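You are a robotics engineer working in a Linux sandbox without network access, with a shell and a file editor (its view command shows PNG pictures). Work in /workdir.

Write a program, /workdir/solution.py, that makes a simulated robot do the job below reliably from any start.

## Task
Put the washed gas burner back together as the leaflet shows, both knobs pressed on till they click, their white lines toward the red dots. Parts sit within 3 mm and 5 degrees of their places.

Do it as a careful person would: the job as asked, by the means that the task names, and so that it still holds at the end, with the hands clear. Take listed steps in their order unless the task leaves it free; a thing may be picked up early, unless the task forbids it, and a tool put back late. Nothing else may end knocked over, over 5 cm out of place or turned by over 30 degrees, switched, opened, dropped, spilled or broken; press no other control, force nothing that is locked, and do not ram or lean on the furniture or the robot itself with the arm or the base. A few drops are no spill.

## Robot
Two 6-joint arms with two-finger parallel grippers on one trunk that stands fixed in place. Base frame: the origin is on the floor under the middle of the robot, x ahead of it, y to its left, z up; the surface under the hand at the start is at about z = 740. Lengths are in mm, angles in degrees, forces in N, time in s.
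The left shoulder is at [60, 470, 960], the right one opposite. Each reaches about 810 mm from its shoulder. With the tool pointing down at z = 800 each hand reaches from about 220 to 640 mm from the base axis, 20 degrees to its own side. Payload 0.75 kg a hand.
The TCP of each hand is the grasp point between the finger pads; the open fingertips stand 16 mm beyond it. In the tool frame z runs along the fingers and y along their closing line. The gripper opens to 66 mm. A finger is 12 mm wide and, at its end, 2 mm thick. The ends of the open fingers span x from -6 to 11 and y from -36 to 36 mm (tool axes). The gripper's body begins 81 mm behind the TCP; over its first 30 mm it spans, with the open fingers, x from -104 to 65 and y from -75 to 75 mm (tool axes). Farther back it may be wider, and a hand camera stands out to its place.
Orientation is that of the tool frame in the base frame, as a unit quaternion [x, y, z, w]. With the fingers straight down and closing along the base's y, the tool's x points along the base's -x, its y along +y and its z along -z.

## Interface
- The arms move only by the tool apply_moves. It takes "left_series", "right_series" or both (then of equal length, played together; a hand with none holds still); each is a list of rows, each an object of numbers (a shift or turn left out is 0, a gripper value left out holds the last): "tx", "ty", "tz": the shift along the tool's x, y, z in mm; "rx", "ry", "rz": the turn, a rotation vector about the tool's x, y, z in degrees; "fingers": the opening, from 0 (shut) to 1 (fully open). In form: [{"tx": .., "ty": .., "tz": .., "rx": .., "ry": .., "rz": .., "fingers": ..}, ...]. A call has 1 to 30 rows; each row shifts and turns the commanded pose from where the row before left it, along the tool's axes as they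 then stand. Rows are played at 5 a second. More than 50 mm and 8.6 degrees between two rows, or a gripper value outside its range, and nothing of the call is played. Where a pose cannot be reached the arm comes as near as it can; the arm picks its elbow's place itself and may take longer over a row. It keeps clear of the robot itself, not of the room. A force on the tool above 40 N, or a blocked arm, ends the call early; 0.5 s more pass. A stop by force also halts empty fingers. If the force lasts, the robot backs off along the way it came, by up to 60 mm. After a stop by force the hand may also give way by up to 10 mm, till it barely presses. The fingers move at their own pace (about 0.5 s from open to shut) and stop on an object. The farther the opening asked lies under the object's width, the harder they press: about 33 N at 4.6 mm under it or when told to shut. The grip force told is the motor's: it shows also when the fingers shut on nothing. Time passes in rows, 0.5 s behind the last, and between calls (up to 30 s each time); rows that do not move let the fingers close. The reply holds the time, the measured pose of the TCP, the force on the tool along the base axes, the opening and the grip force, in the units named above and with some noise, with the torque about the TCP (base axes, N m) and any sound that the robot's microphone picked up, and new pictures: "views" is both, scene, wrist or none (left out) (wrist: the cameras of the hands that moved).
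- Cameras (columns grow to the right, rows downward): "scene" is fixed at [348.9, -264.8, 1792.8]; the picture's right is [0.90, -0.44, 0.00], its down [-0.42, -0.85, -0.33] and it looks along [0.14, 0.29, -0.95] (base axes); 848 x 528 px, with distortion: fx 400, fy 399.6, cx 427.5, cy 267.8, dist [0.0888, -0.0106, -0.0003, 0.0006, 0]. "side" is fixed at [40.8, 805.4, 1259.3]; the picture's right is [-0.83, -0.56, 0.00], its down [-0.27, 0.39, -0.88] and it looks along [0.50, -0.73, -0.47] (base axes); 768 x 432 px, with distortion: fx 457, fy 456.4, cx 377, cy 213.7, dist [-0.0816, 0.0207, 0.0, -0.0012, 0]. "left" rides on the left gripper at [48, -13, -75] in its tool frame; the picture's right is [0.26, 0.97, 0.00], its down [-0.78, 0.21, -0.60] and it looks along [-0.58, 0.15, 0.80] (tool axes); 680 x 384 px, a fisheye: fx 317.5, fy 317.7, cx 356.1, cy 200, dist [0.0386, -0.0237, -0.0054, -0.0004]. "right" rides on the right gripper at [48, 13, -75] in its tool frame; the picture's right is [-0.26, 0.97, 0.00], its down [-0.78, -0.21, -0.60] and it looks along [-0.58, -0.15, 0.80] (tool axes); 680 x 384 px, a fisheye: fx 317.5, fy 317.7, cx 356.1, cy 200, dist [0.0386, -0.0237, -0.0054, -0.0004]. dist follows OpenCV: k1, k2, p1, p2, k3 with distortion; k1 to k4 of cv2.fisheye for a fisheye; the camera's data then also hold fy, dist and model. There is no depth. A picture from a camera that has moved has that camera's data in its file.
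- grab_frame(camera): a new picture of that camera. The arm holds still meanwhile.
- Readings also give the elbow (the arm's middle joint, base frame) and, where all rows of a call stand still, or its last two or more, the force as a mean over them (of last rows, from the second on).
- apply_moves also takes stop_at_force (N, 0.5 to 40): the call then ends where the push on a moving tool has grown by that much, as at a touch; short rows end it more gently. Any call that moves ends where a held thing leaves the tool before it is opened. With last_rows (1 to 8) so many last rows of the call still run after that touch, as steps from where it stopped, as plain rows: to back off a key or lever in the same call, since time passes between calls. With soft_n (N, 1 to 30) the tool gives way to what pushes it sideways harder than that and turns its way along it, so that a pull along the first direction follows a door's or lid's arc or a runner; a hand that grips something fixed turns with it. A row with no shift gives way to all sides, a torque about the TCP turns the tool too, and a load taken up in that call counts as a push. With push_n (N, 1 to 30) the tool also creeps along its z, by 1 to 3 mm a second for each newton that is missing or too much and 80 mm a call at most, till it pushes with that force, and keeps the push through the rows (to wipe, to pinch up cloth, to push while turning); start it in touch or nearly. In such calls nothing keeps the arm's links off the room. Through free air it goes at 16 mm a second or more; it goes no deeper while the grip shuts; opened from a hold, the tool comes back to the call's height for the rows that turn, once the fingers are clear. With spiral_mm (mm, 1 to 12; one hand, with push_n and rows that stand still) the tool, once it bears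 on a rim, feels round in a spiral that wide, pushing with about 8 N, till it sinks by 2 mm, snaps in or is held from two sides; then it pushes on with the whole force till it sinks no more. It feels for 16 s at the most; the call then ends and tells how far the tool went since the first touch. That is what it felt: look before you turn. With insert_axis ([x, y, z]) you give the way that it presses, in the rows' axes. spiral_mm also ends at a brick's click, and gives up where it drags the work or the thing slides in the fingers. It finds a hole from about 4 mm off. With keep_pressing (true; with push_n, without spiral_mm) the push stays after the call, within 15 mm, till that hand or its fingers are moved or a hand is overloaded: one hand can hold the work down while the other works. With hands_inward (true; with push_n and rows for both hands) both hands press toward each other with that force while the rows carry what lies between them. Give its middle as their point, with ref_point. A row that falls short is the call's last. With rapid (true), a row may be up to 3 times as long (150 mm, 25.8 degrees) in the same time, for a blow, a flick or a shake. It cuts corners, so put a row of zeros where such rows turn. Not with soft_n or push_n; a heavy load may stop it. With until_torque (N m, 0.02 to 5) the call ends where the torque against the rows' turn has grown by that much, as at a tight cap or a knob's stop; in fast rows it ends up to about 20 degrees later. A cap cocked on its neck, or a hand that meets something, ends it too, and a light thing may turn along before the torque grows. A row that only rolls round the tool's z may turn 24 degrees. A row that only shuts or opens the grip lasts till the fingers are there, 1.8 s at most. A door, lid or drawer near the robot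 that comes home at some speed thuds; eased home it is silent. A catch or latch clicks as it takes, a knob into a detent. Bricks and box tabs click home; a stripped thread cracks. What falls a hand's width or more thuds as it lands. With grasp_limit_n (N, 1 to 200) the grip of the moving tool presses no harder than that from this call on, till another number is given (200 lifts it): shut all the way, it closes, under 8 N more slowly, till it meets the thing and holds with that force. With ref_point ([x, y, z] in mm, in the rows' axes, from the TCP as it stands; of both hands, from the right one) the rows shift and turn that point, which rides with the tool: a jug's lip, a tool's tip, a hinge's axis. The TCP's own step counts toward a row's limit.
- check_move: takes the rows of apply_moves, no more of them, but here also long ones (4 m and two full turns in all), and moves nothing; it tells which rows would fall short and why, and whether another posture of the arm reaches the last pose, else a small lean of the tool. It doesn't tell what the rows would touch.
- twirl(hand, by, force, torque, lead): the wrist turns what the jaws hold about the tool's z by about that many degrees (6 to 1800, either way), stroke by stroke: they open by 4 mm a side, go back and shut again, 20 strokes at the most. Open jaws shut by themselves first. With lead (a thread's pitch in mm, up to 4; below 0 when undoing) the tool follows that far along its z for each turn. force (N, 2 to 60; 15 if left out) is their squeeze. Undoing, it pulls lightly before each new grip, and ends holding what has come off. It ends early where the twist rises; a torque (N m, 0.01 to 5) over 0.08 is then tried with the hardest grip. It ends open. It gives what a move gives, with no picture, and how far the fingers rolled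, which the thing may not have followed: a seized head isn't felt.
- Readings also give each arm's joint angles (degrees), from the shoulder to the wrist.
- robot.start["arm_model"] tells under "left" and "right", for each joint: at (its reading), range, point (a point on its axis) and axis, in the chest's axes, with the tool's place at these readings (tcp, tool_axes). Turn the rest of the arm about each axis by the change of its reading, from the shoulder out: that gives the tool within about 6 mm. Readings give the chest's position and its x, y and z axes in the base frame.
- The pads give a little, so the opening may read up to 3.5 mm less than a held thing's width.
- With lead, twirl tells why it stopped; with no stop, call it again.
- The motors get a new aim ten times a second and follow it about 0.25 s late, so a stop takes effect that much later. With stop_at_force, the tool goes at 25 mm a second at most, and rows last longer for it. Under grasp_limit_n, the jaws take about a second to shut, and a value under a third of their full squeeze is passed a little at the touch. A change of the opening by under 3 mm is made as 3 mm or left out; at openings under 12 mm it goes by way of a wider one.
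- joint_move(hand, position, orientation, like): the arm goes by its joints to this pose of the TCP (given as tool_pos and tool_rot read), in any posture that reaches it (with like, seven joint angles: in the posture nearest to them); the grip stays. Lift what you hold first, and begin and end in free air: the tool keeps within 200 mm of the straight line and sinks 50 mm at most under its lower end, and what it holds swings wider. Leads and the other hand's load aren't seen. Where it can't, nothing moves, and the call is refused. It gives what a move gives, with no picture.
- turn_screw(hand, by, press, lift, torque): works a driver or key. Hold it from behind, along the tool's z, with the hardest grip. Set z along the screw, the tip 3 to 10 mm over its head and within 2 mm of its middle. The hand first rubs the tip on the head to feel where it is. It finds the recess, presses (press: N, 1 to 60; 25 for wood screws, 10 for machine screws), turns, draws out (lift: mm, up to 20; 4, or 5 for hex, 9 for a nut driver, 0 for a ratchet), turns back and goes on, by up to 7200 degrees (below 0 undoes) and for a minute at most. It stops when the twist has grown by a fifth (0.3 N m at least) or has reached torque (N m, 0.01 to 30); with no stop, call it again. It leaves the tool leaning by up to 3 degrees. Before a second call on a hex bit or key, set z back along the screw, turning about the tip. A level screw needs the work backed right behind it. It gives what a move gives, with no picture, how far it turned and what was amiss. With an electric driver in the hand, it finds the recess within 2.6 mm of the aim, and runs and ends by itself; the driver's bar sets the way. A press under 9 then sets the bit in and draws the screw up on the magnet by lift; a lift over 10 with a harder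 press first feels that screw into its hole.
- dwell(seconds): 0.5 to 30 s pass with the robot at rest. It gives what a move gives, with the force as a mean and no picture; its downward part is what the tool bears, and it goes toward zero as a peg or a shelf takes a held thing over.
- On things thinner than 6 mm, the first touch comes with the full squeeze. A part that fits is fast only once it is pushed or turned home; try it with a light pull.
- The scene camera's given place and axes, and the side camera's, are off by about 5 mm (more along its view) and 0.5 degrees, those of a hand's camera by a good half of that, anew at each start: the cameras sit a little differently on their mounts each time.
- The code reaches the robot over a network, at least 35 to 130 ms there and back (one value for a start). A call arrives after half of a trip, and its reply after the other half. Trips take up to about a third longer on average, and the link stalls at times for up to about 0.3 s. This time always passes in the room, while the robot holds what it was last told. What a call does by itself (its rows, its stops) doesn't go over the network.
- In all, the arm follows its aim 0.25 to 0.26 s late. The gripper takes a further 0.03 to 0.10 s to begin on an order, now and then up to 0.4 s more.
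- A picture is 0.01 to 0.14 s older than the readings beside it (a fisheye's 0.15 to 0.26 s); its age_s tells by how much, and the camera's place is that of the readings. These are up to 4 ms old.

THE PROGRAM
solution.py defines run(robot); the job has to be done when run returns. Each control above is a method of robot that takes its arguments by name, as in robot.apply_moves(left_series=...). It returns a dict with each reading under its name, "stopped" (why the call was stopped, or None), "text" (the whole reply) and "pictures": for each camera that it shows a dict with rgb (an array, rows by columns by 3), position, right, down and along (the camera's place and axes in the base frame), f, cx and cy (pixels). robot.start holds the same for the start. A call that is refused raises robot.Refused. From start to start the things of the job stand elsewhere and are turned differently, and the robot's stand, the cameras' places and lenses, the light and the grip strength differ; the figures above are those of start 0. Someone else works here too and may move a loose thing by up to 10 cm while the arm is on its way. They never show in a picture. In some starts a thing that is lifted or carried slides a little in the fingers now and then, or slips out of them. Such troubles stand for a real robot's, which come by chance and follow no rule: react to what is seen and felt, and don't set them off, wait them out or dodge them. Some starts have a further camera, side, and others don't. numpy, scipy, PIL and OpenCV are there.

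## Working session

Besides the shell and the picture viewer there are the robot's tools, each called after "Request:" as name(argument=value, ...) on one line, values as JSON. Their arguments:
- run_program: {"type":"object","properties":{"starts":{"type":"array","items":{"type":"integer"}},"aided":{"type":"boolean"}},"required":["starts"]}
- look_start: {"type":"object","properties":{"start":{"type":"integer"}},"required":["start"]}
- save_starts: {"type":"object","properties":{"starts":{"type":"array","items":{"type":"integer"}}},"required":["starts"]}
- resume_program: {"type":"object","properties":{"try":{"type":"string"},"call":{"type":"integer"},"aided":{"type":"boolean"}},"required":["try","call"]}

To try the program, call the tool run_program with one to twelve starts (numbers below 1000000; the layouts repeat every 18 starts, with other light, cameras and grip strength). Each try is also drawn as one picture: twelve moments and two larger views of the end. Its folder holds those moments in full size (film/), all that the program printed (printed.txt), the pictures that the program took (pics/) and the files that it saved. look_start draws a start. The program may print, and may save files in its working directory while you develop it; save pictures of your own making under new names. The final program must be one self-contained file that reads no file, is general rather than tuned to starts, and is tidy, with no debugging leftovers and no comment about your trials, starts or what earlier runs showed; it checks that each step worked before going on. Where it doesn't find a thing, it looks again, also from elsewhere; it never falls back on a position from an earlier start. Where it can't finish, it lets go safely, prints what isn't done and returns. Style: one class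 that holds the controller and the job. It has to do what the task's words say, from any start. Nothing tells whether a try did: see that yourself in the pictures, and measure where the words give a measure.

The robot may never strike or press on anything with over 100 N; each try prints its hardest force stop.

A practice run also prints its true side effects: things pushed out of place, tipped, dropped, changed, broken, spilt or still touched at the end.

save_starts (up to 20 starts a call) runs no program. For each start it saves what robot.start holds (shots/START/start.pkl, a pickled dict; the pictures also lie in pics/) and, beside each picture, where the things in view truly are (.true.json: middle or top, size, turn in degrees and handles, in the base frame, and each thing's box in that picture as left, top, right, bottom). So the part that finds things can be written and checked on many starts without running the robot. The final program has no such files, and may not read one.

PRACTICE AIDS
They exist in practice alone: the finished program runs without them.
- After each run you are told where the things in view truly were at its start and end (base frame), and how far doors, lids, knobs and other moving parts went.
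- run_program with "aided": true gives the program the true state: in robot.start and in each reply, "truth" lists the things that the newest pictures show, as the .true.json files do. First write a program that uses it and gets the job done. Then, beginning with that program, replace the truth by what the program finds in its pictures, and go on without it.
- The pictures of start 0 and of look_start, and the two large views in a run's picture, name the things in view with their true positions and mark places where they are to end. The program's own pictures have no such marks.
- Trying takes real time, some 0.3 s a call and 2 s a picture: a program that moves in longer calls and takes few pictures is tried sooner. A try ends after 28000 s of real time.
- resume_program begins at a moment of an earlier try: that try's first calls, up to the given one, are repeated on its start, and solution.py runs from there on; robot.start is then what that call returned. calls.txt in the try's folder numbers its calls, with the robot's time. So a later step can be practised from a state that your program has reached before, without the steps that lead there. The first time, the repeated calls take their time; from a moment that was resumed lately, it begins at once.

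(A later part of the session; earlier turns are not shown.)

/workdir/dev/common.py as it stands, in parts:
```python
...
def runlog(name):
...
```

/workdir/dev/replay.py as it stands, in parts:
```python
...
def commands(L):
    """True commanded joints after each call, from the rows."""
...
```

Request:
run_program(starts=[1036,1058,1060,1017,1066,1003,1038,224,1067,1018], aided=true)

```text
start 1036: the program ran to its end; ended at 1811 s after 1053 calls; force stops 0; side effects: none; picture: runs/029_start1036/film.png
truly, at the start (base frame, mm): boiling ring middle [450.0, -32.0, 791.0], turned -92.0 degrees; drip bowl middle [504.0, 220.0, 752.0], turned -91.0 degrees; mixer tube middle [486.0, 346.0, 755.0], turned -91.0 degrees; mixer tube middle [709.0, 258.0, 751.0], turned 172.0 degrees; burner head middle [320.0, 224.0, 770.0], turned 161.0 degrees; flame ring middle [427.0, -291.0, 750.0], turned -65.0 degrees; burner crown middle [317.0, -361.0, 757.0], turned -47.0 degrees; burner cap middle [414.0, -410.0, 752.0], turned -39.0 degrees; pan prong middle [512.0, -308.0, 790.0], turned -92.0 degrees; pan prong middle [572.0, -309.0, 790.0], turned -92.0 degrees; pan prong middle [510.0, -408.0, 790.0], turned -92.0 degrees; pan prong middle [570.0, -409.0, 790.0], turned -92.0 degrees; gas knob middle [330.0, 328.0, 756.0], turned -91.0 degrees; gas knob middle [391.0, 326.0, 756.0], turned 92.0 degrees; cream bowl tray middle [444.0, 251.0, 746.0], turned -91.0 degrees; cream prong tray middle [456.0, -366.0, 751.0], turned -92.0 degrees
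truly, at the end (base frame, mm): boiling ring middle [450.0, -32.0, 791.0], turned -92.0 degrees; drip bowl middle [469.0, -33.0, 819.0], turned 11.0 degrees; mixer tube middle [469.0, -48.0, 841.0], turned -40.0 degrees; mixer tube middle [470.0, -18.0, 841.0], turned 142.0 degrees; burner head middle [470.0, -32.0, 848.0], turned -49.0 degrees; flame ring middle [470.0, -32.0, 864.0], turned -65.0 degrees; burner crown middle [470.0, -32.0, 870.0], turned 163.0 degrees; burner cap middle [471.0, -32.0, 884.0], turned -53.0 degrees; pan prong middle [521.0, -88.0, 856.0], turned -46.0 degrees; pan prong middle [418.0, 21.0, 856.0], turned 133.0 degrees; pan prong middle [415.0, -84.0, 856.0], turned -136.0 degrees; pan prong middle [523.0, 17.0, 855.0], turned 43.0 degrees; gas knob middle [333.0, 27.0, 822.0], turned -92.0 degrees; gas knob middle [329.0, -83.0, 822.0], turned -93.0 degrees; spray rose middle [590.0, -655.0, 754.0], turned -90.0 degrees; cream prong tray middle [454.0, -366.0, 751.0], turned -92.0 degrees
The burner is assembled.

start 1058: the program ran to its end; ended at 1261 s after 772 calls; force stops 0; side effects: none; picture: runs/029_start1058/film.png
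truly, at the start (base frame, mm): boiling ring middle [422.0, 133.0, 791.0], turned -90.0 degrees; drip bowl middle [510.0, 370.0, 752.0], turned -90.0 degrees; mixer tube middle [332.0, 291.0, 755.0], turned 25.0 degrees; mixer tube middle [628.0, 429.0, 751.0], turned -130.0 degrees; burner head middle [322.0, 385.0, 770.0], turned -100.0 degrees; flame ring middle [434.0, -99.0, 750.0], turned -166.0 degrees; burner crown middle [437.0, -227.0, 757.0], turned -63.0 degrees; burner cap middle [335.0, -221.0, 752.0], turned 144.0 degrees; pan prong middle [523.0, -121.0, 790.0], turned -91.0 degrees; pan prong middle [583.0, -122.0, 790.0], turned -91.0 degrees; pan prong middle [522.0, -221.0, 790.0], turned -91.0 degrees; pan prong middle [582.0, -222.0, 790.0], turned -91.0 degrees; gas knob middle [335.0, 475.0, 756.0], turned -90.0 degrees; gas knob middle [401.0, 486.0, 756.0], turned -136.0 degrees; cream bowl tray middle [450.0, 400.0, 746.0], turned -90.0 degrees; cream prong tray middle [467.0, -180.0, 751.0], turned -91.0 degrees
truly, at the end (base frame, mm): boiling ring middle [422.0, 133.0, 791.0], turned -90.0 degrees; drip bowl middle [441.0, 132.0, 819.0], turned -93.0 degrees; mixer tube middle [441.0, 148.0, 841.0], turned 147.0 degrees; burner head middle [441.0, 133.0, 848.0], turned -147.0 degrees; flame ring middle [441.0, 134.0, 864.0], turned -107.0 degrees; burner crown middle [441.0, 133.0, 870.0], turned 87.0 degrees; burner cap middle [441.0, 133.0, 884.0], turned 28.0 degrees; pan prong middle [493.0, 81.0, 856.0], turned -44.0 degrees; pan prong middle [388.0, 185.0, 856.0], turned 135.0 degrees; pan prong middle [389.0, 81.0, 856.0], turned -135.0 degrees; pan prong middle [492.0, 185.0, 855.0], turned 45.0 degrees; gas knob middle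 [303.0, 77.0, 822.0], turned -90.0 degrees; gas knob middle [302.0, 187.0, 822.0], turned -89.0 degrees; cream bowl tray middle [450.0, 400.0, 746.0], turned -90.0 degrees; new cartridge middle [585.0, -660.0, 764.0], turned -90.0 degrees; swirl ring middle [590.0, -580.0, 754.0], turned -90.0 degrees
The burner is assembled.

start 1060: the program ran to its end; ended at 1241 s after 765 calls; force stops 0; side effects: none; picture: runs/029_start1060/film.png
truly, at the start (base frame, mm): boiling ring middle [430.0, 58.0, 791.0], turned -82.0 degrees; drip bowl middle [513.0, 311.0, 752.0], turned -13.0 degrees; mixer tube middle [487.0, 449.0, 755.0], turned -94.0 degrees; mixer tube middle [623.0, 479.0, 751.0], turned -65.0 degrees; burner head middle [319.0, 330.0, 770.0], turned 87.0 degrees; flame ring middle [419.0, -187.0, 750.0], turned -68.0 degrees; burner crown middle [409.0, -303.0, 757.0], turned -47.0 degrees; burner cap middle [321.0, -332.0, 752.0], turned 118.0 degrees; pan prong middle [508.0, -200.0, 790.0], turned -91.0 degrees; pan prong middle [568.0, -201.0, 790.0], turned -91.0 degrees; pan prong middle [506.0, -300.0, 790.0], turned -91.0 degrees; pan prong middle [565.0, -301.0, 790.0], turned -91.0 degrees; gas knob middle [309.0, 450.0, 756.0], turned -148.0 degrees; gas knob middle [437.0, 438.0, 756.0], turned -12.0 degrees; cream bowl tray middle [441.0, 357.0, 746.0], turned -94.0 degrees; cream prong tray middle [451.0, -258.0, 751.0], turned -91.0 degrees
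truly, at the end (base frame, mm): boiling ring middle [430.0, 58.0, 791.0], turned -82.0 degrees; drip bowl middle [448.0, 61.0, 819.0], turned 27.0 degrees; mixer tube middle [452.0, 46.0, 841.0], turned -116.0 degrees; mixer tube middle [447.0, 75.0, 841.0], turned -161.0 degrees; burner head middle [450.0, 61.0, 848.0], turned 110.0 degrees; flame ring middle [449.0, 61.0, 864.0], turned 14.0 degrees; burner crown middle [450.0, 61.0, 870.0], turned 97.0 degrees; burner cap middle [450.0, 62.0, 884.0], turned 20.0 degrees; pan prong middle [509.0, 15.0, 856.0], turned -37.0 degrees; pan prong middle [390.0, 106.0, 856.0], turned 144.0 degrees; pan prong middle [405.0, 2.0, 856.0], turned -127.0 degrees; pan prong middle [493.0, 118.0, 855.0], turned 53.0 degrees; gas knob middle [305.0, 96.0, 822.0], turned -81.0 degrees; gas knob middle [320.0, -13.0, 822.0], turned -82.0 degrees; swirl ring middle [590.0, -630.0, 754.0], turned -90.0 degrees; new cartridge middle [585.0, -710.0, 764.0], turned -90.0 degrees
The burner is assembled.

start 1017: the program ran to its end; ended at 1188 s after 776 calls; force stops 0; side effects: none; picture: runs/029_start1017/film.png
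truly, at the start (base frame, mm): boiling ring middle [443.0, -56.0, 791.0], turned -87.0 degrees; drip bowl middle [512.0, 224.0, 752.0], turned -92.0 degrees; mixer tube middle [443.0, 328.0, 755.0], turned -23.0 degrees; mixer tube middle [544.0, 104.0, 751.0], turned 113.0 degrees; burner head middle [348.0, 199.0, 770.0], turned -151.0 degrees; flame ring middle [340.0, -308.0, 750.0], turned -167.0 degrees; burner crown middle [446.0, -320.0, 757.0], turned 179.0 degrees; burner cap middle [346.0, -430.0, 752.0], turned -76.0 degrees; pan prong middle [505.0, -313.0, 790.0], turned -93.0 degrees; pan prong middle [565.0, -316.0, 790.0], turned -93.0 degrees; pan prong middle [500.0, -413.0, 790.0], turned -93.0 degrees; pan prong middle [560.0, -416.0, 790.0], turned -93.0 degrees; gas knob middle [340.0, 334.0, 756.0], turned -92.0 degrees; gas knob middle [395.0, 335.0, 756.0], turned -100.0 degrees; cream bowl tray middle [453.0, 255.0, 746.0], turned -92.0 degrees; cream prong tray middle [447.0, -370.0, 751.0], turned -93.0 degrees
truly, at the end (base frame, mm): boiling ring middle [443.0, -56.0, 791.0], turned -87.0 degrees; drip bowl middle [462.0, -56.0, 819.0], turned -92.0 degrees; mixer tube middle [463.0, -70.0, 841.0], turned 101.0 degrees; mixer tube middle [461.0, -40.0, 841.0], turned 146.0 degrees; burner head middle [462.0, -56.0, 848.0], turned -10.0 degrees; flame ring middle [461.0, -56.0, 864.0], turned 140.0 degrees; burner crown middle [462.0, -56.0, 870.0], turned -133.0 degrees; burner cap middle [462.0, -55.0, 884.0], turned -99.0 degrees; pan prong middle [517.0, -104.0, 856.0], turned -42.0 degrees; pan prong middle [413.0, -110.0, 856.0], turned -132.0 degrees; pan prong middle [511.0, -1.0, 855.0], turned 48.0 degrees; pan prong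 middle [407.0, -7.0, 855.0], turned 138.0 degrees; gas knob middle [321.0, -7.0, 822.0], turned -88.0 degrees; gas knob middle [327.0, -117.0, 822.0], turned -89.0 degrees; spray rose middle [590.0, -655.0, 754.0], turned -90.0 degrees; cream prong tray middle [449.0, -371.0, 751.0], turned -93.0 degrees
The burner is assembled.

start 1066: the program ran to its end; ended at 1185 s after 791 calls; force stops 0; side effects: none; picture: runs/029_start1066/film.png
truly, at the start (base frame, mm): boiling ring middle [475.0, 111.0, 791.0], turned -88.0 degrees; drip bowl middle [560.0, 370.0, 752.0], turned -90.0 degrees; mixer tube middle [540.0, 495.0, 755.0], turned -90.0 degrees; mixer tube middle [587.0, 512.0, 755.0], turned 14.0 degrees; burner head middle [415.0, 304.0, 770.0], turned -178.0 degrees; flame ring middle [435.0, -145.0, 750.0], turned 155.0 degrees; burner crown middle [503.0, -264.0, 757.0], turned -128.0 degrees; burner cap middle [357.0, -264.0, 753.0], turned 59.0 degrees; pan prong middle [549.0, -147.0, 790.0], turned -85.0 degrees; pan prong middle [609.0, -142.0, 790.0], turned -85.0 degrees; pan prong middle [557.0, -247.0, 790.0], turned -85.0 degrees; pan prong middle [617.0, -242.0, 790.0], turned -85.0 degrees; gas knob middle [440.0, 421.0, 756.0], turned 7.0 degrees; gas knob middle [457.0, 475.0, 756.0], turned -90.0 degrees; cream bowl tray middle [500.0, 400.0, 746.0], turned -90.0 degrees; cream prong tray middle [499.0, -211.0, 751.0], turned -85.0 degrees
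truly, at the end (base frame, mm): boiling ring middle [475.0, 111.0, 791.0], turned -88.0 degrees; drip bowl middle [494.0, 112.0, 819.0], turned -85.0 degrees; mixer tube middle [495.0, 96.0, 841.0], turned -133.0 degrees; mixer tube middle [494.0, 126.0, 841.0], turned 68.0 degrees; burner head middle [495.0, 112.0, 848.0], turned 152.0 degrees; flame ring middle [495.0, 111.0, 864.0], turned 126.0 degrees; burner crown middle [495.0, 112.0, 870.0], turned -35.0 degrees; burner cap middle [495.0, 113.0, 884.0], turned -59.0 degrees; pan prong middle [549.0, 61.0, 856.0], turned -43.0 degrees; pan prong middle [440.0, 162.0, 856.0], turned 137.0 degrees; pan prong middle [445.0, 58.0, 855.0], turned -133.0 degrees; pan prong middle [545.0, 166.0, 856.0], turned 47.0 degrees; gas knob middle [358.0, 52.0, 822.0], turned -89.0 degrees; gas knob middle [355.0, 162.0, 822.0], turned -88.0 degrees; cream bowl tray middle [500.0, 400.0, 746.0], turned -90.0 degrees; new cartridge middle [635.0, -660.0, 764.0], turned -90.0 degrees
The burner is assembled.

start 1003: the program ran to its end; ended at 825 s after 536 calls; force stops 15, the hardest at 40 N; side effects: burner prong3 is still touched; picture: runs/029_start1003/film.png
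truly, at the start (base frame, mm): boiling ring middle [461.0, -37.0, 791.0], turned -88.0 degrees; drip bowl middle [506.0, 223.0, 752.0], turned -88.0 degrees; mixer tube middle [483.0, 347.0, 755.0], turned -88.0 degrees; mixer tube middle [582.0, 322.0, 755.0], turned 89.0 degrees; burner head middle [325.0, 208.0, 770.0], turned 12.0 degrees; flame ring middle [361.0, -278.0, 750.0], turned -66.0 degrees; burner crown middle [449.0, -406.0, 757.0], turned 138.0 degrees; burner cap middle [484.0, -342.0, 752.0], turned -2.0 degrees; pan prong middle [524.0, -294.0, 790.0], turned -90.0 degrees; pan prong middle [584.0, -293.0, 790.0], turned -90.0 degrees; pan prong middle [525.0, -394.0, 790.0], turned -90.0 degrees; pan prong middle [585.0, -393.0, 790.0], turned -90.0 degrees; gas knob middle [356.0, 316.0, 756.0], turned -37.0 degrees; gas knob middle [435.0, 347.0, 756.0], turned 6.0 degrees; cream bowl tray middle [446.0, 251.0, 746.0], turned -88.0 degrees; cream prong tray middle [470.0, -354.0, 751.0], turned -90.0 degrees
truly, at the end (base frame, mm): boiling ring middle [461.0, -37.0, 791.0], turned -88.0 degrees; drip bowl middle [480.0, -37.0, 819.0], turned -76.0 degrees; mixer tube middle [481.0, -52.0, 841.0], turned 139.0 degrees; mixer tube middle [479.0, -22.0, 841.0], turned 47.0 degrees; burner head middle [480.0, -36.0, 848.0], turned 152.0 degrees; flame ring middle [480.0, -37.0, 864.0], turned 72.0 degrees; burner crown middle [481.0, -36.0, 870.0], turned 124.0 degrees; burner cap middle [481.0, -36.0, 884.0], turned 15.0 degrees; pan prong middle [535.0, -87.0, 856.0], turned -43.0 degrees; pan prong middle [585.0, -293.0, 790.0], turned -90.0 degrees; pan prong middle [430.0, -90.0, 856.0], turned -133.0 degrees; pan prong middle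 [526.0, 13.0, 862.0], turned 47.0 degrees; gas knob middle [356.0, 317.0, 756.0], turned -37.0 degrees; gas knob middle [435.0, 347.0, 756.0], turned 6.0 degrees; burner leaflet middle [788.0, 29.0, 873.0], turned -96.0 degrees; cream bowl tray middle [445.0, 251.0, 746.0], turned -88.0 degrees
Not done: the right arm was halted (stopped in row 4 (right hand): the force on the tool passed its limit at 40 N (the readings are from after the stop); the commanded pose is now the measured one); not fitted: knob, knob, pan prong, pan prong.

start 1038: the program ran to its end; ended at 1172 s after 780 calls; force stops 0; side effects: none; picture: runs/029_start1038/film.png
truly, at the start (base frame, mm): boiling ring middle [469.0, 100.0, 791.0], turned -92.0 degrees; drip bowl middle [520.0, 351.0, 752.0], turned 3.0 degrees; mixer tube middle [357.0, 429.0, 755.0], turned -32.0 degrees; mixer tube middle [677.0, 428.0, 751.0], turned -168.0 degrees; burner head middle [354.0, 316.0, 770.0], turned -134.0 degrees; flame ring middle [384.0, -130.0, 750.0], turned -90.0 degrees; burner crown middle [440.0, -217.0, 757.0], turned 180.0 degrees; burner cap middle [371.0, -268.0, 752.0], turned 100.0 degrees; pan prong middle [514.0, -126.0, 790.0], turned -90.0 degrees; pan prong middle [574.0, -126.0, 790.0], turned -90.0 degrees; pan prong middle [513.0, -226.0, 790.0], turned -90.0 degrees; pan prong middle [573.0, -226.0, 790.0], turned -90.0 degrees; gas knob middle [303.0, 443.0, 756.0], turned 18.0 degrees; gas knob middle [443.0, 488.0, 756.0], turned -63.0 degrees; cream bowl tray middle [444.0, 403.0, 746.0], turned -89.0 degrees; cream prong tray middle [458.0, -185.0, 751.0], turned -90.0 degrees
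truly, at the end (base frame, mm): boiling ring middle [469.0, 100.0, 791.0], turned -92.0 degrees; drip bowl middle [488.0, 99.0, 819.0], turned -5.0 degrees; mixer tube middle [488.0, 84.0, 841.0], turned -125.0 degrees; mixer tube middle [488.0, 114.0, 841.0], turned 66.0 degrees; burner head middle [488.0, 100.0, 848.0], turned -138.0 degrees; flame ring middle [488.0, 100.0, 864.0], turned -33.0 degrees; burner crown middle [489.0, 100.0, 870.0], turned -79.0 degrees; burner cap middle [489.0, 101.0, 884.0], turned -97.0 degrees; pan prong middle [539.0, 45.0, 856.0], turned -46.0 degrees; pan prong middle [438.0, 152.0, 855.0], turned 133.0 degrees; pan prong middle [540.0, 149.0, 855.0], turned 43.0 degrees; pan prong middle [435.0, 49.0, 855.0], turned -137.0 degrees; gas knob middle [351.0, 158.0, 822.0], turned -91.0 degrees; gas knob middle [348.0, 48.0, 822.0], turned -91.0 degrees; cream bowl tray middle [444.0, 403.0, 746.0], turned -89.0 degrees; new cartridge middle [585.0, -660.0, 764.0], turned -90.0 degrees
The burner is assembled.

start 224: the program ran to its end; ended at 1345 s after 845 calls; force stops 0; side effects: none; picture: runs/029_start224/film.png
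truly, at the start (base frame, mm): boiling ring middle [465.0, 55.0, 791.0], turned -93.0 degrees; drip bowl middle [510.0, 320.0, 752.0], turned -90.0 degrees; mixer tube middle [490.0, 445.0, 755.0], turned -90.0 degrees; mixer tube middle [697.0, 283.0, 751.0], turned -140.0 degrees; burner head middle [339.0, 279.0, 770.0], turned -123.0 degrees; flame ring middle [401.0, -223.0, 750.0], turned 81.0 degrees; burner crown middle [437.0, -326.0, 757.0], turned -85.0 degrees; burner cap middle [352.0, -333.0, 752.0], turned -85.0 degrees; pan prong middle [506.0, -186.0, 790.0], turned -85.0 degrees; pan prong middle [566.0, -181.0, 790.0], turned -85.0 degrees; pan prong middle [514.0, -285.0, 790.0], turned -85.0 degrees; pan prong middle [574.0, -281.0, 790.0], turned -85.0 degrees; gas knob middle [335.0, 425.0, 756.0], turned -90.0 degrees; gas knob middle [407.0, 425.0, 756.0], turned -90.0 degrees; cream bowl tray middle [450.0, 350.0, 746.0], turned -90.0 degrees; cream prong tray middle [456.0, -249.0, 751.0], turned -85.0 degrees
truly, at the end (base frame, mm): boiling ring middle [465.0, 55.0, 791.0], turned -93.0 degrees; drip bowl middle [485.0, 53.0, 819.0], turned 9.0 degrees; mixer tube middle [484.0, 38.0, 841.0], turned -71.0 degrees; mixer tube middle [485.0, 68.0, 841.0], turned -159.0 degrees; burner head middle [484.0, 54.0, 848.0], turned 16.0 degrees; flame ring middle [485.0, 54.0, 864.0], turned -130.0 degrees; burner crown middle [485.0, 55.0, 870.0], turned 32.0 degrees; burner cap middle [485.0, 55.0, 884.0], turned 62.0 degrees; pan prong middle [534.0, -2.0, 856.0], turned -47.0 degrees; pan prong middle [434.0, 109.0, 856.0], turned 133.0 degrees; pan prong middle [430.0, 4.0, 856.0], turned -138.0 degrees; pan prong middle [539.0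, 102.0, 856.0], turned 42.0 degrees; gas knob middle [349.0, 116.0, 822.0], turned -93.0 degrees; gas knob middle [343.0, 6.0, 822.0], turned -93.0 degrees; new cartridge middle [585.0, -710.0, 764.0], turned -90.0 degrees; swirl ring middle [590.0, -630.0, 754.0], turned -90.0 degrees
The burner is assembled.

start 1067: the program ran to its end; ended at 1393 s after 881 calls; force stops 1, the hardest at 41 N; side effects: none; picture: runs/029_start1067/film.png
truly, at the start (base frame, mm): boiling ring middle [489.0, 1.0, 791.0], turned -87.0 degrees; drip bowl middle [556.0, 256.0, 752.0], turned -91.0 degrees; mixer tube middle [542.0, 357.0, 755.0], turned 149.0 degrees; mixer tube middle [622.0, 376.0, 755.0], turned -83.0 degrees; burner head middle [383.0, 223.0, 770.0], turned -6.0 degrees; flame ring middle [413.0, -254.0, 750.0], turned -24.0 degrees; burner crown middle [504.0, -382.0, 757.0], turned 1.0 degrees; burner cap middle [350.0, -368.0, 753.0], turned 162.0 degrees; pan prong middle [555.0, -220.0, 790.0], turned -90.0 degrees; pan prong middle [615.0, -220.0, 790.0], turned -90.0 degrees; pan prong middle [555.0, -320.0, 790.0], turned -90.0 degrees; pan prong middle [615.0, -320.0, 790.0], turned -90.0 degrees; gas knob middle [394.0, 352.0, 756.0], turned -137.0 degrees; gas knob middle [455.0, 362.0, 756.0], turned -91.0 degrees; cream prong tray middle [500.0, -280.0, 751.0], turned -90.0 degrees; cream bowl tray middle [496.0, 287.0, 746.0], turned -91.0 degrees
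truly, at the end (base frame, mm): boiling ring middle [489.0, 1.0, 791.0], turned -87.0 degrees; drip bowl middle [509.0, 1.0, 819.0], turned -90.0 degrees; mixer tube middle [507.0, 17.0, 841.0], turned 24.0 degrees; mixer tube middle [510.0, -13.0, 841.0], turned -140.0 degrees; burner head middle [508.0, 2.0, 848.0], turned 109.0 degrees; flame ring middle [508.0, 2.0, 864.0], turned -86.0 degrees; burner crown middle [508.0, 2.0, 870.0], turned -55.0 degrees; burner cap middle [509.0, 3.0, 884.0], turned -74.0 degrees; pan prong middle [564.0, -47.0, 856.0], turned -42.0 degrees; pan prong middle [454.0, 51.0, 856.0], turned 138.0 degrees; pan prong middle [459.0, -53.0, 856.0], turned -132.0 degrees; pan prong middle [558.0, 57.0, 856.0], turned 48.0 degrees; gas knob middle [367.0, 49.0, 822.0], turned -87.0 degrees; gas knob middle [374.0, -61.0, 822.0], turned -86.0 degrees; spray rose middle [640.0, -605.0, 754.0], turned -90.0 degrees; swirl ring middle [640.0, -680.0, 754.0], turned -90.0 degrees
The burner is assembled.

start 1018: the program ran to its end; ended at 2127 s after 1365 calls; force stops 0; side effects: none; picture: runs/029_start1018/film.png
truly, at the start (base frame, mm): boiling ring middle [450.0, -32.0, 791.0], turned -92.0 degrees; drip bowl middle [504.0, 220.0, 752.0], turned -91.0 degrees; mixer tube middle [486.0, 346.0, 755.0], turned -91.0 degrees; mixer tube middle [709.0, 258.0, 751.0], turned 172.0 degrees; burner head middle [320.0, 224.0, 770.0], turned 161.0 degrees; flame ring middle [427.0, -291.0, 750.0], turned -65.0 degrees; burner crown middle [317.0, -361.0, 757.0], turned -47.0 degrees; burner cap middle [414.0, -410.0, 752.0], turned -39.0 degrees; pan prong middle [512.0, -308.0, 790.0], turned -92.0 degrees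; pan prong middle [572.0, -309.0, 790.0], turned -92.0 degrees; pan prong middle [510.0, -408.0, 790.0], turned -92.0 degrees; pan prong middle [570.0, -409.0, 790.0], turned -92.0 degrees; gas knob middle [330.0, 328.0, 756.0], turned -91.0 degrees; gas knob middle [391.0, 326.0, 756.0], turned 92.0 degrees; cream prong tray middle [456.0, -366.0, 751.0], turned -92.0 degrees; cream bowl tray middle [444.0, 251.0, 746.0], turned -91.0 degrees
truly, at the end (base frame, mm): boiling ring middle [450.0, -32.0, 791.0], turned -92.0 degrees; drip bowl middle [470.0, -33.0, 819.0], turned -95.0 degrees; mixer tube middle [469.0, -48.0, 841.0], turned 113.0 degrees; mixer tube middle [470.0, -18.0, 841.0], turned 160.0 degrees; burner head middle [469.0, -33.0, 848.0], turned -61.0 degrees; flame ring middle [470.0, -33.0, 864.0], turned -78.0 degrees; burner crown middle [470.0, -32.0, 870.0], turned 162.0 degrees; burner cap middle [470.0, -32.0, 884.0], turned -116.0 degrees; pan prong middle [520.0, -87.0, 856.0], turned -47.0 degrees; pan prong middle [418.0, 22.0, 856.0], turned 132.0 degrees; pan prong middle [415.0, -83.0, 856.0], turned -137.0 degrees; pan prong middle [524.0, 19.0, 856.0], turned 43.0 degrees; gas knob middle [333.0, 27.0, 822.0], turned -91.0 degrees; gas knob middle [329.0, -83.0, 822.0], turned -93.0 degrees; spray rose middle [590.0, -655.0, 754.0], turned -90.0 degrees; cream prong tray middle [456.0, -366.0, 751.0], turned -91.0 degrees
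The burner is assembled.
```

```bash
cd /workdir; grep -n -E "SETBACK|checkpoint" runs/029_start1003/notes.txt | cut -c1-150 | tail -20; echo; awk '$1>=478' runs/029_start1003/notes.txt | cut -c1-220 | head -90
```

```text
192: 167   346 checkpoint 1
246: 212   400 checkpoint 2
298: 257   449 checkpoint 3
338: 293   507 checkpoint 4
385: 330   550 checkpoint 5
430: 365   590 checkpoint 6
490: 419   675 checkpoint 7
558: 479   742 checkpoint 8
607: 522   800 SETBACK the right arm was halted (stopped in row 6 (right hand): the force on the tool passed its limit at 40 N (the readings are from 
610: 523   801 SETBACK the right arm was halted (stopped in row 5 (right hand): the force on the tool passed its limit at 40 N (the readings are from 
613: 524   803 SETBACK the right arm was halted (stopped in row 4 (right hand): the force on the tool passed its limit at 40 N (the readings are from 
616: 525   804 SETBACK the right arm was halted (stopped in row 4 (right hand): the force on the tool passed its limit at 40 N (the readings are from 
619: 526   805 SETBACK the right arm was halted (stopped in row 3 (right hand): the force on the tool passed its limit at 40 N (the readings are from 
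622: 527   807 SETBACK the right arm was halted (stopped in row 4 (right hand): the force on the tool passed its limit at 40 N (the readings are from 
625: 528   808 SETBACK the right arm was halted (stopped in row 4 (right hand): the force on the tool passed its limit at 40 N (the readings are from 
628: 529   810 SETBACK the right arm was halted (stopped in row 4 (right hand): the force on the tool passed its limit at 40 N (the readings are from 
631: 530   811 SETBACK the right arm was halted (stopped in row 4 (right hand): the force on the tool passed its limit at 40 N (the readings are from 
634: 531   812 SETBACK the right arm was halted (stopped in row 4 (right hand): the force on the tool passed its limit at 40 N (the readings are from 
637: 532   814 SETBACK the right arm was halted (stopped in row 5 (right hand): the force on the tool passed its limit at 40 N (the readings are from 
640: 533   815 SETBACK the right arm was halted (stopped in row 4 (right hand): the force on the tool passed its limit at 40 N (the readings are from 

 478   742    move right 5 miss [ 0.98 -0.44 -0.41] dq [-0.16 -0.06  0.19  0.12 -0.33  0.06] mid [-0.24 -0.17  0.3   0.22 -0.28  0.06]
 479   742 base right 0.98 106 [-0.12 -0.12 -0.01 -0.01  0.02 -0.  ]
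 479   742 placed pan prong 0.82 0.82 60 [-0.17 -0.12  0.1  -0.19 -1.67 -0.23]
 479   742 sits 0.41 [-0.17 -0.12  0.1 ] 1.68 -0.23
 479   742 checkpoint 8
 480   748    move right 22 miss [0.92 0.27 3.22] dq [-0.05 -0.24 -0.22  0.2   0.24  0.01] mid [-0.24 -0.15  0.23  0.22 -0.14  0.06]
 481   748 tray 0.99 136 [-1.86  0.78]
 481   748 measure pan prong 0.92 104 [ 579.75 -415.76  744.19] -92.60 2.29 [-1.75  0.21  0.12]
 481   748 MOVE pan prong _pick right 16.38 68 35.00 q [ -2.49  17.65 101.66  24.51  43.39 -56.6 ]
 483   757    move right 38 miss [ 0.07 -0.38  0.19] dq [-0.05  0.1  -0.21  0.01  0.2  -0.05] mid [-0.22 -0.05  0.32  0.14 -0.24  0.06]
 484   757 measure pan prong 0.92 102 [ 579.97 -416.94  744.52] -89.67 1.81 [ 0.22 -1.18  0.33]
 485   759    move right 3 miss [ 0.25  0.21 -0.36] dq [-0.1   0.13 -0.31  0.36  0.12 -0.13] mid [-0.2  -0.09  0.4   0.14 -0.32  0.07]
 486   760    creep [-0.16 19.34 26.22] stalled 0.00 push -2.70
 487   760    creep [-0.3  18.26 24.2 ] stalled 0.00 push -2.10
 488   761    creep [-0.22 15.98 22.27] stalled 0.00 push -2.40
 489   762    creep [-0.93 14.75 19.32] stalled 0.00 push -2.10
 490   762    creep [-0.36 13.35 18.57] stalled 0.83 push -1.40
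 491   763    creep [ 0.01 10.72 16.56] stalled 0.00 push -0.90
 492   764    creep [-0.55 10.15 13.79] stalled 0.00 push -2.80
 493   765    creep [ 0.36  8.77 13.69] stalled 1.64 push -1.70
 494   766    creep [-0.4   6.38 10.4 ] stalled 0.00 push -2.00
 495   766    creep [ 0.26  5.61 10.06] stalled 1.89 push 0.00
 496   767    creep [1.12 4.15 8.57] stalled 1.78 push -0.20
 497   768    creep [0.52 2.93 5.7 ] stalled 0.25 push -0.20
 498   769    creep [-0.49  1.64  2.8 ] stalled 0.00 push -0.60
 499   769    creep [0.44 0.29 2.31] stalled 1.19 push 0.40
 500   770    creep [ 0.32 -0.77  0.92] stalled 0.59 push 0.70
 501   772 closed 8.80 8.70
 502   772    creep [ -0.28  -0.06 -17.94] stalled 2.90 push -3.90
 503   773    creep [ -0.57   0.11 -17.81] stalled 5.72 push -6.90
 504   774    creep [ -0.57   0.5  -15.53] stalled 5.30 push -7.00
 505   775    creep [ -0.72  -0.02 -12.6 ] stalled 3.90 push -7.50
 506   775    creep [ -0.72   0.39 -10.69] stalled 4.04 push -6.40
 507   776    creep [-0.64  0.2  -8.11] stalled 3.16 push -6.80
 508   777    creep [-0.85  0.25 -5.09] stalled 1.63 push -7.60
 509   778    creep [-0.53  0.41 -2.62] stalled 0.93 push -8.00
 510   778    creep [1.76 0.22 1.25] stalled 0.00 push -7.00
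 511   780    move right 3 miss [-0.66 -0.26 -4.35] dq [-0.08  0.25  0.32  0.22 -0.41 -0.06] mid [-0.16 -0.14  0.52  0.14 -0.37  0.13]
 512   780 held 0.92 0.93 241 [ 0.56  0.    0.14  0.13  0.93 -0.44] opening 8.80
 512   780 MOVE pan prong _put right 9.63 68 35.00 q [ 18.69  47.39  60.48 -34.61  84.69 116.7 ]
 514   791    move right 47 miss [-0.31  0.01 -1.16] dq [ 0.02  0.57 -1.05 -0.01  0.93  0.21] mid [-0.16 -0.24  0.4   0.14 -0.21  0.13]
 515   791 base right 0.47 15 [ 0.06  0.09  0.06  0.01 -0.01  0.  ]
 515   791 held 0.68 0.90 238 [ 2.54  0.25  1.08 -0.33 -1.64  0.13] opening 8.70
 516   793    move right 3 miss [ 1.29  0.46 -0.49] dq [-0.14  1.89 -3.7   0.35  1.92 -0.1 ] mid [-0.17 -0.47  0.64  0.14 -0.45  0.05]
 517   794    creep [-2.21 -2.37 11.66] stalled 0.00 push -3.80
 518   795    creep [-1.95 -2.11 13.57] stalled 5.86 push -6.20
 519   795    creep [-0.48 -0.39 19.8 ] stalled 18.21 push -2.90
 519   795 inserted 0 [0. 0.] [-0.61  0.09 17.8   0.31  0.93  0.01] False
 520   797    move right 5 miss [ 7.38  8.22 30.46] dq [ 0.16 -0.2  -4.1  -0.49 -0.26  0.16] mid [-0.17 -0.71  0.88  0.   -0.69  0.09]
 521   797 base right 0.71 31 [-0.    0.08  0.01  0.01  0.    0.01]
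 521   797 held 0.28 0.86 179 [ -0.54  -0.04   0.2   -0.79 -12.39  -0.4 ] opening 8.70
 521   797 MOVE pan prong _pass left 19.06 158 90.00 q [ 33.11 -15.09 115.09  -0.09  79.69   0.1 ]
 522   800    !! ['stopped in row 6 (right hand): the force on the tool passed its limit at 40 N (the readings are from after the stop); the commanded pose is now the measured one']
 522   800 SETBACK the right arm was halted (stopped in row 6 (right hand): the force on the tool passed its limit at 40 N (the readings are from after the stop); the commanded pose is now the measured one)
 522   800 MOVE pan prong _pass left 19.20 173 90.00 q [ 33.11 -15.09 115.09  -0.09  79.69   0.1 ]
 523   801    !! ['stopped in row 5 (right hand): the force on the tool passed its limit at 40 N (the readings are from after the stop); the commanded pose is now the measured one']
 523   801 SETBACK the right arm was halted (stopped in row 5 (right hand): the force on the tool passed its limit at 40 N (the readings are from after the stop); the commanded pose is now the measured one)
 523   801 MOVE pan prong _pass left 19.23 17 75.00 q [ 33.11 -15.09 115.09  -0.09  79.69   0.1 ]
 524   803    !! ['stopped in row 4 (right hand): the force on the tool passed its limit at 40 N (the readings are from after the stop); the commanded pose is now the measured one']
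 524   803 SETBACK the right arm was halted (stopped in row 4 (right hand): the force on the tool passed its limit at 40 N (the readings are from after the stop); the commanded pose is now the measured one)
 524   803 MOVE pan prong _pass left 19.28 178 90.00 q [ 33.11 -15.09 115.09  -0.09  79.69   0.1 ]
 525   804    !! ['stopped in row 4 (right hand): the force on the tool passed its limit at 40 N (the readings are from after the stop); the commanded pose is now the measured one']
 525   804 SETBACK the right arm was halted (stopped in row 4 (right hand): the force on the tool passed its limit at 40 N (the readings are from after the stop); the commanded pose is now the measured one)
 525   804 MOVE pan prong _pass left 19.62 34 75.00 q [ 33.11 -15.09 115.09  -0.09  79.69   0.1 ]
 526   805    !! ['stopped in row 3 (right hand): the force on the tool passed its limit at 40 N (the readings are from after the stop); the commanded pose is now the measured one']
 526   805 SETBACK the right arm was halted (stopped in row 3 (right hand): the force on the tool passed its limit at 40 N (the readings are from after the stop); the commanded pose is now the measured one)
 526   805 MOVE pan prong _pass left 19.75 163 90.00 q [ 33.11 -15.09 115.09  -0.09  79.69   0.1 ]
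 527   807    !! ['stopped in row 4 (right hand): the force on the tool passed its limit at 40 N (the readings are from after the stop); the commanded pose is now the measured one']
 527   807 SETBACK the right arm was halted (stopped in row 4 (right hand): the force on the tool passed its limit at 40 N (the readings are from after the stop); the commanded pose is now the measured one)
 527   807 MOVE pan prong _pass left 20.26 39 110.00 q [ 33.11 -15.09 115.09  -0.09  79.69   0.1 ]
 528   808    !! ['stopped in row 4 (right hand): the force on the tool passed its limit at 40 N (the readings are from after the stop); the commanded pose is now the measured one']
 528   808 SETBACK the right arm was halted (stopped in row 4 (right hand): the force on the tool passed its limit at 40 N (the readings are from after the stop); the commanded pose is now the measured one)
 528   808 MOVE pan prong _pass left 20.66 19 110.00 q [ 33.11 -15.09 115.09  -0.09  79.69   0.1 ]
 529   810    !! ['stopped in row 4 (right hand): the force on the tool passed its limit at 40 N (the readings are from after the stop); the commanded pose is now the measured one']
 529   810 SETBACK the right arm was halted (stopped in row 4 (right hand): the force on the tool passed its limit at 40 N (the readings are from after the stop); the commanded pose is now the measured one)
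 529   810 MOVE pan prong _pass left 21.39 12 110.00 q [ 33.11 -15.09 115.09  -0.09  79.69   0.1 ]
 530   811    !! ['stopped in row 4 (right hand): the force on the tool passed its limit at 40 N (the readings are from after the stop); the commanded pose is now the measured one']
 530   811 SETBACK the right arm was halted (stopped in row 4 (right hand): the force on the tool passed its limit at 40 N (the readings are from after the stop); the commanded pose is now the measured one)
 530   811 MOVE pan prong _pass left 21.69 142 120.00 q [ 33.11 -15.09 115.09  -0.09  79.69   0.1 ]
 531   812    !! ['stopped in row 4 (right hand): the force on the tool passed its limit at 40 N (the readings are from after the stop); the commanded pose is now the measured one']
 531   812 SETBACK the right arm was halted (stopped in row 4 (right hand): the force on the tool passed its limit at 40 N (the readings are from after the stop); the commanded pose is now the measured one)
 531   812 MOVE pan prong _pass left 21.81 213 90.00 q [ 33.11 -15.09 115.09  -0.09  79.69   0.1 ]
 532   814    !! ['stopped in row 5 (right hand): the force on the tool passed its limit at 40 N (the readings are from after the stop); the commanded pose is now the measured one']
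 532   814 SETBACK the right arm was halted (stopped in row 5 (right hand): the force on the tool passed its limit at 40 N (the readings are from after the stop); the commanded pose is now the measured one)
 532   814 MOVE pan prong _pass left 21.90 221 90.00 q [ 33.11 -15.09 115.09  -0.09  79.69   0.1 ]
 533   815    !! ['stopped in row 4 (right hand): the force on the tool passed its limit at 40 N (the readings are from after the stop); the commanded pose is now the measured one']
 533   815 SETBACK the right arm was halted (stopped in row 4 (right hand): the force on the tool passed its limit at 40 N (the readings are from after the stop); the commanded pose is now the measured one)
 534   822    !! ['stopped in row 6 (right hand): the force on the tool passed its limit at 40 N (the readings are from after the stop); the commanded pose is now the measured one']
 535   824    !! ['stopped in row 5 (right hand): the force on the tool passed its limit at 40 N (the readings are from after the stop); the commanded pose is now the measured one']
 536   825    !! ['stopped in row 5 (right hand): the force on the tool passed its limit at 40 N (the readings are from after the stop); the commanded pose is now the measured one']
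```

```bash
cd /workdir; for r in 1036 1018 1067 224; do echo == $r; grep -E "SETBACK|checkpoint|!!|found base|cpu" runs/029_start$r/notes.txt | grep -v -E "snap|click" | cut -c1-130 | tr '\n' ';' | sed 's/  */ /g; s/checkpoint/cp/g'; echo; done; grep -h "found base" runs/029_*/notes.txt
```

```text
== 1036
 5 13 found base 0.72 [468. -28. 810.] 0.00; 73 236 cp prepared; 130 325 !! ['stopped in row 9 (left hand): the held thing left the tool; the commanded pose is now the measured one']; 130 325 SETBACK the drip bowl slipped out of the hand; 147 379 cp 0; 155 403 SETBACK the mixer tube is no longer where it was; 203 495 cp 1; 253 566 !! ['the left tool went since the first touch: [-0.6, 0.3, -8.1]', 'stopped in row 3 (left hand): it sank and bears ; 259 572 cp 2; 304 630 cp 3; 336 680 cp 4; 373 731 cp 5; 408 778 cp 6; 606 1101 cp 7; 666 1175 cp 8; 730 1271 !! ['the right tool went since the first touch: [0.9, -0.1, -3.0]']; 742 1299 !! ['the right tool went since the first touch: [-0.2, -0.6, -3.0]']; 755 1328 !! ['the right tool went since the first touch: [-0.6, -0.9, -3.1]']; 776 1348 cp 9; 898 1540 !! ['the right tool went since the first touch: [1.3, -0.8, -2.5]']; 937 1580 cp 10; 980 1657 cp 11;1018 1706 cp 12;1053 1811 cpu 110.16;
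== 1018
 5 12 found base 0.85 [464. -36. 810.] 0.00; 73 233 cp prepared; 112 289 cp 0; 171 358 cp 1; 217 419 cp 2; 260 470 cp 3; 293 520 cp 4; 338 577 cp 5; 374 622 cp 6; 716 1150 SETBACK the pan prong keeps shifting in the hand; 834 1324 cp 7; 903 1404 cp 8; 967 1498 !! ['the right tool went since the first touch: [2.1, 1.6, -3.1]']; 979 1525 !! ['the right tool went since the first touch: [2.3, 1.4, -3.4]']; 993 1554 !! ['the right tool went since the first touch: [1.3, 1.1, -2.4]'];1098 1727 cp 9;1221 1903 cp 10;1268 1981 cp 11;1338 2056 cp 12;1365 2127 cpu 115.36;
== 1067
 5 12 found base 0.82 [508. 0. 810.] 5.00; 75 226 cp prepared; 118 291 cp 0; 154 338 cp 1; 201 394 cp 2; 244 443 cp 3; 264 482 !! ['stopped in row 5 (right hand): the held thing left the tool; the commanded pose is now the measured one']; 264 482 SETBACK the flame ring slipped out of the hand; 303 542 cp 4; 342 591 cp 5; 378 639 cp 6; 434 727 cp 7; 494 796 cp 8; 624 990 cp 9; 761 1181 cp 10; 812 1255 cp 11; 850 1304 cp 12; 881 1393 cpu 89.24;
== 224
 5 12 found base 0.81 [492. 52. 810.] -5.00; 67 206 cp prepared; 75 230 SETBACK the drip bowl is no longer where it was; 117 301 cp 0; 163 356 cp 1; 200 407 cp 2; 243 460 cp 3; 280 524 cp 4; 322 577 cp 5; 327 592 SETBACK the burner cap is no longer where it was; 366 655 cp 6; 415 719 cp 7; 482 794 cp 8; 628 1022 cp 9; 739 1187 cp 10; 781 1249 cp 11; 818 1297 cp 12; 845 1345 cpu 91.21;
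  10    28 found base 0.67 [488. -60. 810.] 0.00
   5    12 found base 0.45 [456. -60. 810.] 0.00
   5    12 found base 0.85 [464. -36. 810.] 0.00
   5    13 found base 0.72 [468. -28. 810.] 0.00
   5    13 found base 0.79 [480.  96. 810.] 0.00
   5    12 found base 0.94 [448. 132. 810.] 0.00
  10    28 found base 0.59 [456.  56. 810.] 10.00
  10    28 found base 0.83 [500. 128. 810.] 5.00
   5    12 found base 0.82 [508.   0. 810.] 5.00
   5    12 found base 0.81 [492.  52. 810.] -5.00
```

```bash
cd /workdir; dev/x <<'E'
L=runlog('029_start1003')
for i,h,Q,q,r in commands(L):
    if 513<=i<=521: print(i,len(Q),'cmd',Q[-1],'q',q,'F',r[h+'_contact_force'],'pos',r[h+'_tool_pos'], [l for l in r['text'].split('\n') if 'reach' in l or 'allow' in l][:1])
E
awk '$1>=374 && $1<=834' runs/029_start1018/notes.txt | grep -E "MOVE|held|SETBACK|inserted|closed" | cut -c1-110 | sed 's/pan prong //; s/ q \[.*//' | head -120
```

```text
513 31 cmd [38.52 43.31 29.66 -9.81 80.94 27.1 ] q [ 38.8  45.4  29.1 -10.1  81.8  27.4] F [1.3, 2.1, -2.8] pos [568.1, -106.0, 1028.1] ["right joints allow a turn about the tool's z of: [140.0, -200.0]"]
514 19 cmd [46.05 54.81 30.86  0.86 56.38  0.52] q [46.1 56.1 30.2  0.6 57.8  0.7] F [-9.2, -9.4, -1.8] pos [542.8, 34.8, 934.8] ["right joints allow a turn about the tool's z of: [170.0, -170.0]"]
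516 5 cmd [46.19 59.45 20.51 -0.01 63.77  0.35] q [46.1 62.3 17.   0.3 66.2  0.3] F [-6.7, -7.6, -1.2] pos [545.5, 36.2, 937.7] ["right joints allow a turn about the tool's z of: [170.0, -170.0]"]
517 2 cmd [46.2  58.38 23.02 -0.01 62.24  0.36] q [46.1 62.7 20.2  0.3 64.3  0.3] F [12.5, 13.8, -3.8] pos [544.4, 35.2, 914.4] ["right joints allow a turn about the tool's z of: [170.0, -170.0]"]
518 2 cmd [46.2  58.09 24.15 -0.01 61.38  0.36] q [46.1 62.4 20.4  0.3 64.2  0.3] F [-0.3, -1.1, -6.2] pos [544.5, 35.3, 916.3] ["right joints allow a turn about the tool's z of: [170.0, -170.0]"]
519 2 cmd [46.2  58.85 23.25 -0.01 61.54  0.36] q [46.1 62.3 19.7  0.3 64.3  0.3] F [-6.1, -6.9, -2.9] pos [545.1, 36.1, 922.6] ["right joints allow a turn about the tool's z of: [170.0, -170.0]"]
520 7 cmd [46.2  62.22 19.08 -0.03 69.76  0.53] q [46.3 65.2 14.9 -0.2 70.2  0.5] F [7.3, 6.9, -1.7] pos [538.5, 29.7, 909.6] ["right joints allow a turn about the tool's z of: [170.0, -170.0]"]
 376   638 MOVE _pick right 6.43 168 38.00
 396   666 closed 19.50 20
 406   674 held 0.91 0.91 324 [ 0.54 -0.1  -0.59  0.38 -0.05 -0.71] opening 19.50
 406   674 MOVE _pass left 15.26 142 120.00
 409   682 held 0.82 0.90 330 [ 0.37 -0.14 -0.68  0.72  0.18 -0.2 ] opening 19.50
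 426   706 closed 8.20 8.70
 434   723 held 0.91 0.91 148 [ 0.26  0.12  0.45 -0.02 -0.22 -0.44] opening 8.20
 434   723 MOVE _pass right 8.76 168 38.00
 436   725 held 0.91 0.91 149 [-0.08  0.14  0.12 -0.   -0.05 -0.41] opening 8.20
 457   753 closed 19.50 20
 465   768 held 0.79 0.89 328 [ 0.8   0.21  0.02  0.94 -0.27 -0.23] opening 19.50
 465   768 MOVE _pass left 15.26 142 120.00
 467   770 held 0.86 0.87 328 [ 0.03  0.24 -0.04  0.91  0.01 -0.26] opening 19.50
 482   792 closed 8.20 8.70
 490   809 held 0.93 0.93 135 [-0.57  0.13 -0.35 -0.2   0.37 -0.1 ] opening 8.20
 490   809 MOVE _pass right 8.76 168 38.00
 492   810 held 0.95 0.95 137 [ 0.04  0.12 -0.11 -0.21  0.07 -0.11] opening 8.20
 513   838 closed 19.50 20
 521   853 held 0.30 0.87 330 [ 0.57  0.06  0.67  0.53 -0.81 -0.57] opening 19.50
 521   853 MOVE _pass left 15.26 142 120.00
 523   855 held 0.86 0.87 332 [-0.01  0.07  0.01  0.5   0.   -0.54] opening 19.50
 538   877 closed 8.20 8.70
 546   894 held 0.92 0.93 141 [-0.76  0.13  0.19 -0.15  0.28 -0.39] opening 8.20
 546   894 MOVE _pass right 8.76 168 38.00
 548   895 held 0.96 0.96 138 [-0.11  0.13  0.18 -0.13 -0.02 -0.37] opening 8.20
 569   923 closed 19.50 20
 577   938 held 0.77 0.87 329 [ 0.76  0.17  0.4   0.88 -0.16 -0.38] opening 19.50
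 577   938 MOVE _pass left 15.26 142 120.00
 579   940 held 0.85 0.88 327 [-0.11  0.12  0.04  0.79  0.15 -0.14] opening 19.50
 594   961 closed 8.20 8.70
 602   978 held 0.94 0.95 141 [-0.84  0.15 -0.12 -0.31  0.31 -0.48] opening 8.20
 602   978 MOVE _pass right 8.76 168 38.00
 604   980 held 0.94 0.95 142 [-0.05  0.16  0.04 -0.31  0.03 -0.44] opening 8.20
 625  1007 closed 19.50 20
 633  1022 held 0.77 0.85 328 [ 0.84  0.18  0.53  0.75 -0.22 -0.58] opening 19.50
 633  1022 MOVE _pass left 15.26 142 120.00
 635  1025 held 0.88 0.88 328 [ 0.01  0.19  0.01  0.82 -0.03 -0.58] opening 19.50
 650  1046 closed 8.20 8.70
 658  1063 held 0.95 0.95 142 [-0.34  0.15 -0.08 -0.31  0.13 -0.43] opening 8.20
 658  1063 MOVE _pass right 8.76 168 38.00
 660  1065 held 0.94 0.94 141 [-0.05  0.17  0.03 -0.21  0.04 -0.41] opening 8.20
 682  1093 closed 19.50 20
 690  1108 held 0.26 0.85 327 [ 0.9   0.19  0.48  0.9  -0.56 -0.37] opening 19.50
 690  1108 MOVE _pass left 15.26 142 120.00
 692  1111 held 0.85 0.85 330 [ 0.    0.2  -0.    0.9  -0.02 -0.36] opening 19.50
 708  1133 closed 8.20 8.70
 716  1150 held 0.90 0.90 144 [-0.32  0.1   0.03  0.   -0.07 -0.19] opening 8.20
 716  1150 SETBACK the keeps shifting in the hand
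 716  1150 MOVE _pass right 8.76 168 38.00
 718  1152 held 0.91 0.91 142 [-0.04  0.09  0.13 -0.01 -0.07 -0.18] opening 8.20
 739  1180 closed 19.50 20
 747  1195 held 0.82 0.90 332 [ 0.42  0.1  -0.04  0.65 -0.56 -0.39] opening 19.50
 747  1195 MOVE _pass left 15.43 147 120.00
 749  1202 held 0.84 0.85 336 [ 0.19 -0.01 -0.36  0.64 -0.02 -0.48] opening 19.50
 763  1225 closed 8.20 8.70
 771  1240 held 0.65 0.92 71 [ 1.18 -0.01  1.57  0.14 -0.33  0.22] opening 8.20
 771  1240 MOVE _pass right 8.77 168 38.00
 773  1242 held 0.90 0.92 74 [-0.09 -0.03  0.14  0.11 -0.05  0.18] opening 8.20
 794  1268 closed 19.50 20
 802  1285 held 0.61 0.94 327 [-1.08 -0.2  -0.86  0.45 -0.92 -0.05] opening 19.50
 802  1285 MOVE _put right 4.24 168 38.00
 805  1297 held 0.73 0.80 265 [-0.63 -0.27  1.59 -0.07  0.01  0.15] opening 19.50
 813  1305 inserted 0 [0. 0.] [ 1.69  2.2  18.03  0.66 -0.43 -0.34] False
 815  1306 held 0.84 0.84 270 [ 0.01 -0.31  0.02  0.09 -0.32  0.26] opening 19.50
 829  1319 inserted 1 [-0.25  0.25] [-0.62  2.1   0.21  0.25 -0.18 -0.17] False
 830  1319 held 0.20 0.83 248 [ 0.12 -0.28  0.3  -0.27 -2.45  1.01] opening 19.50
```

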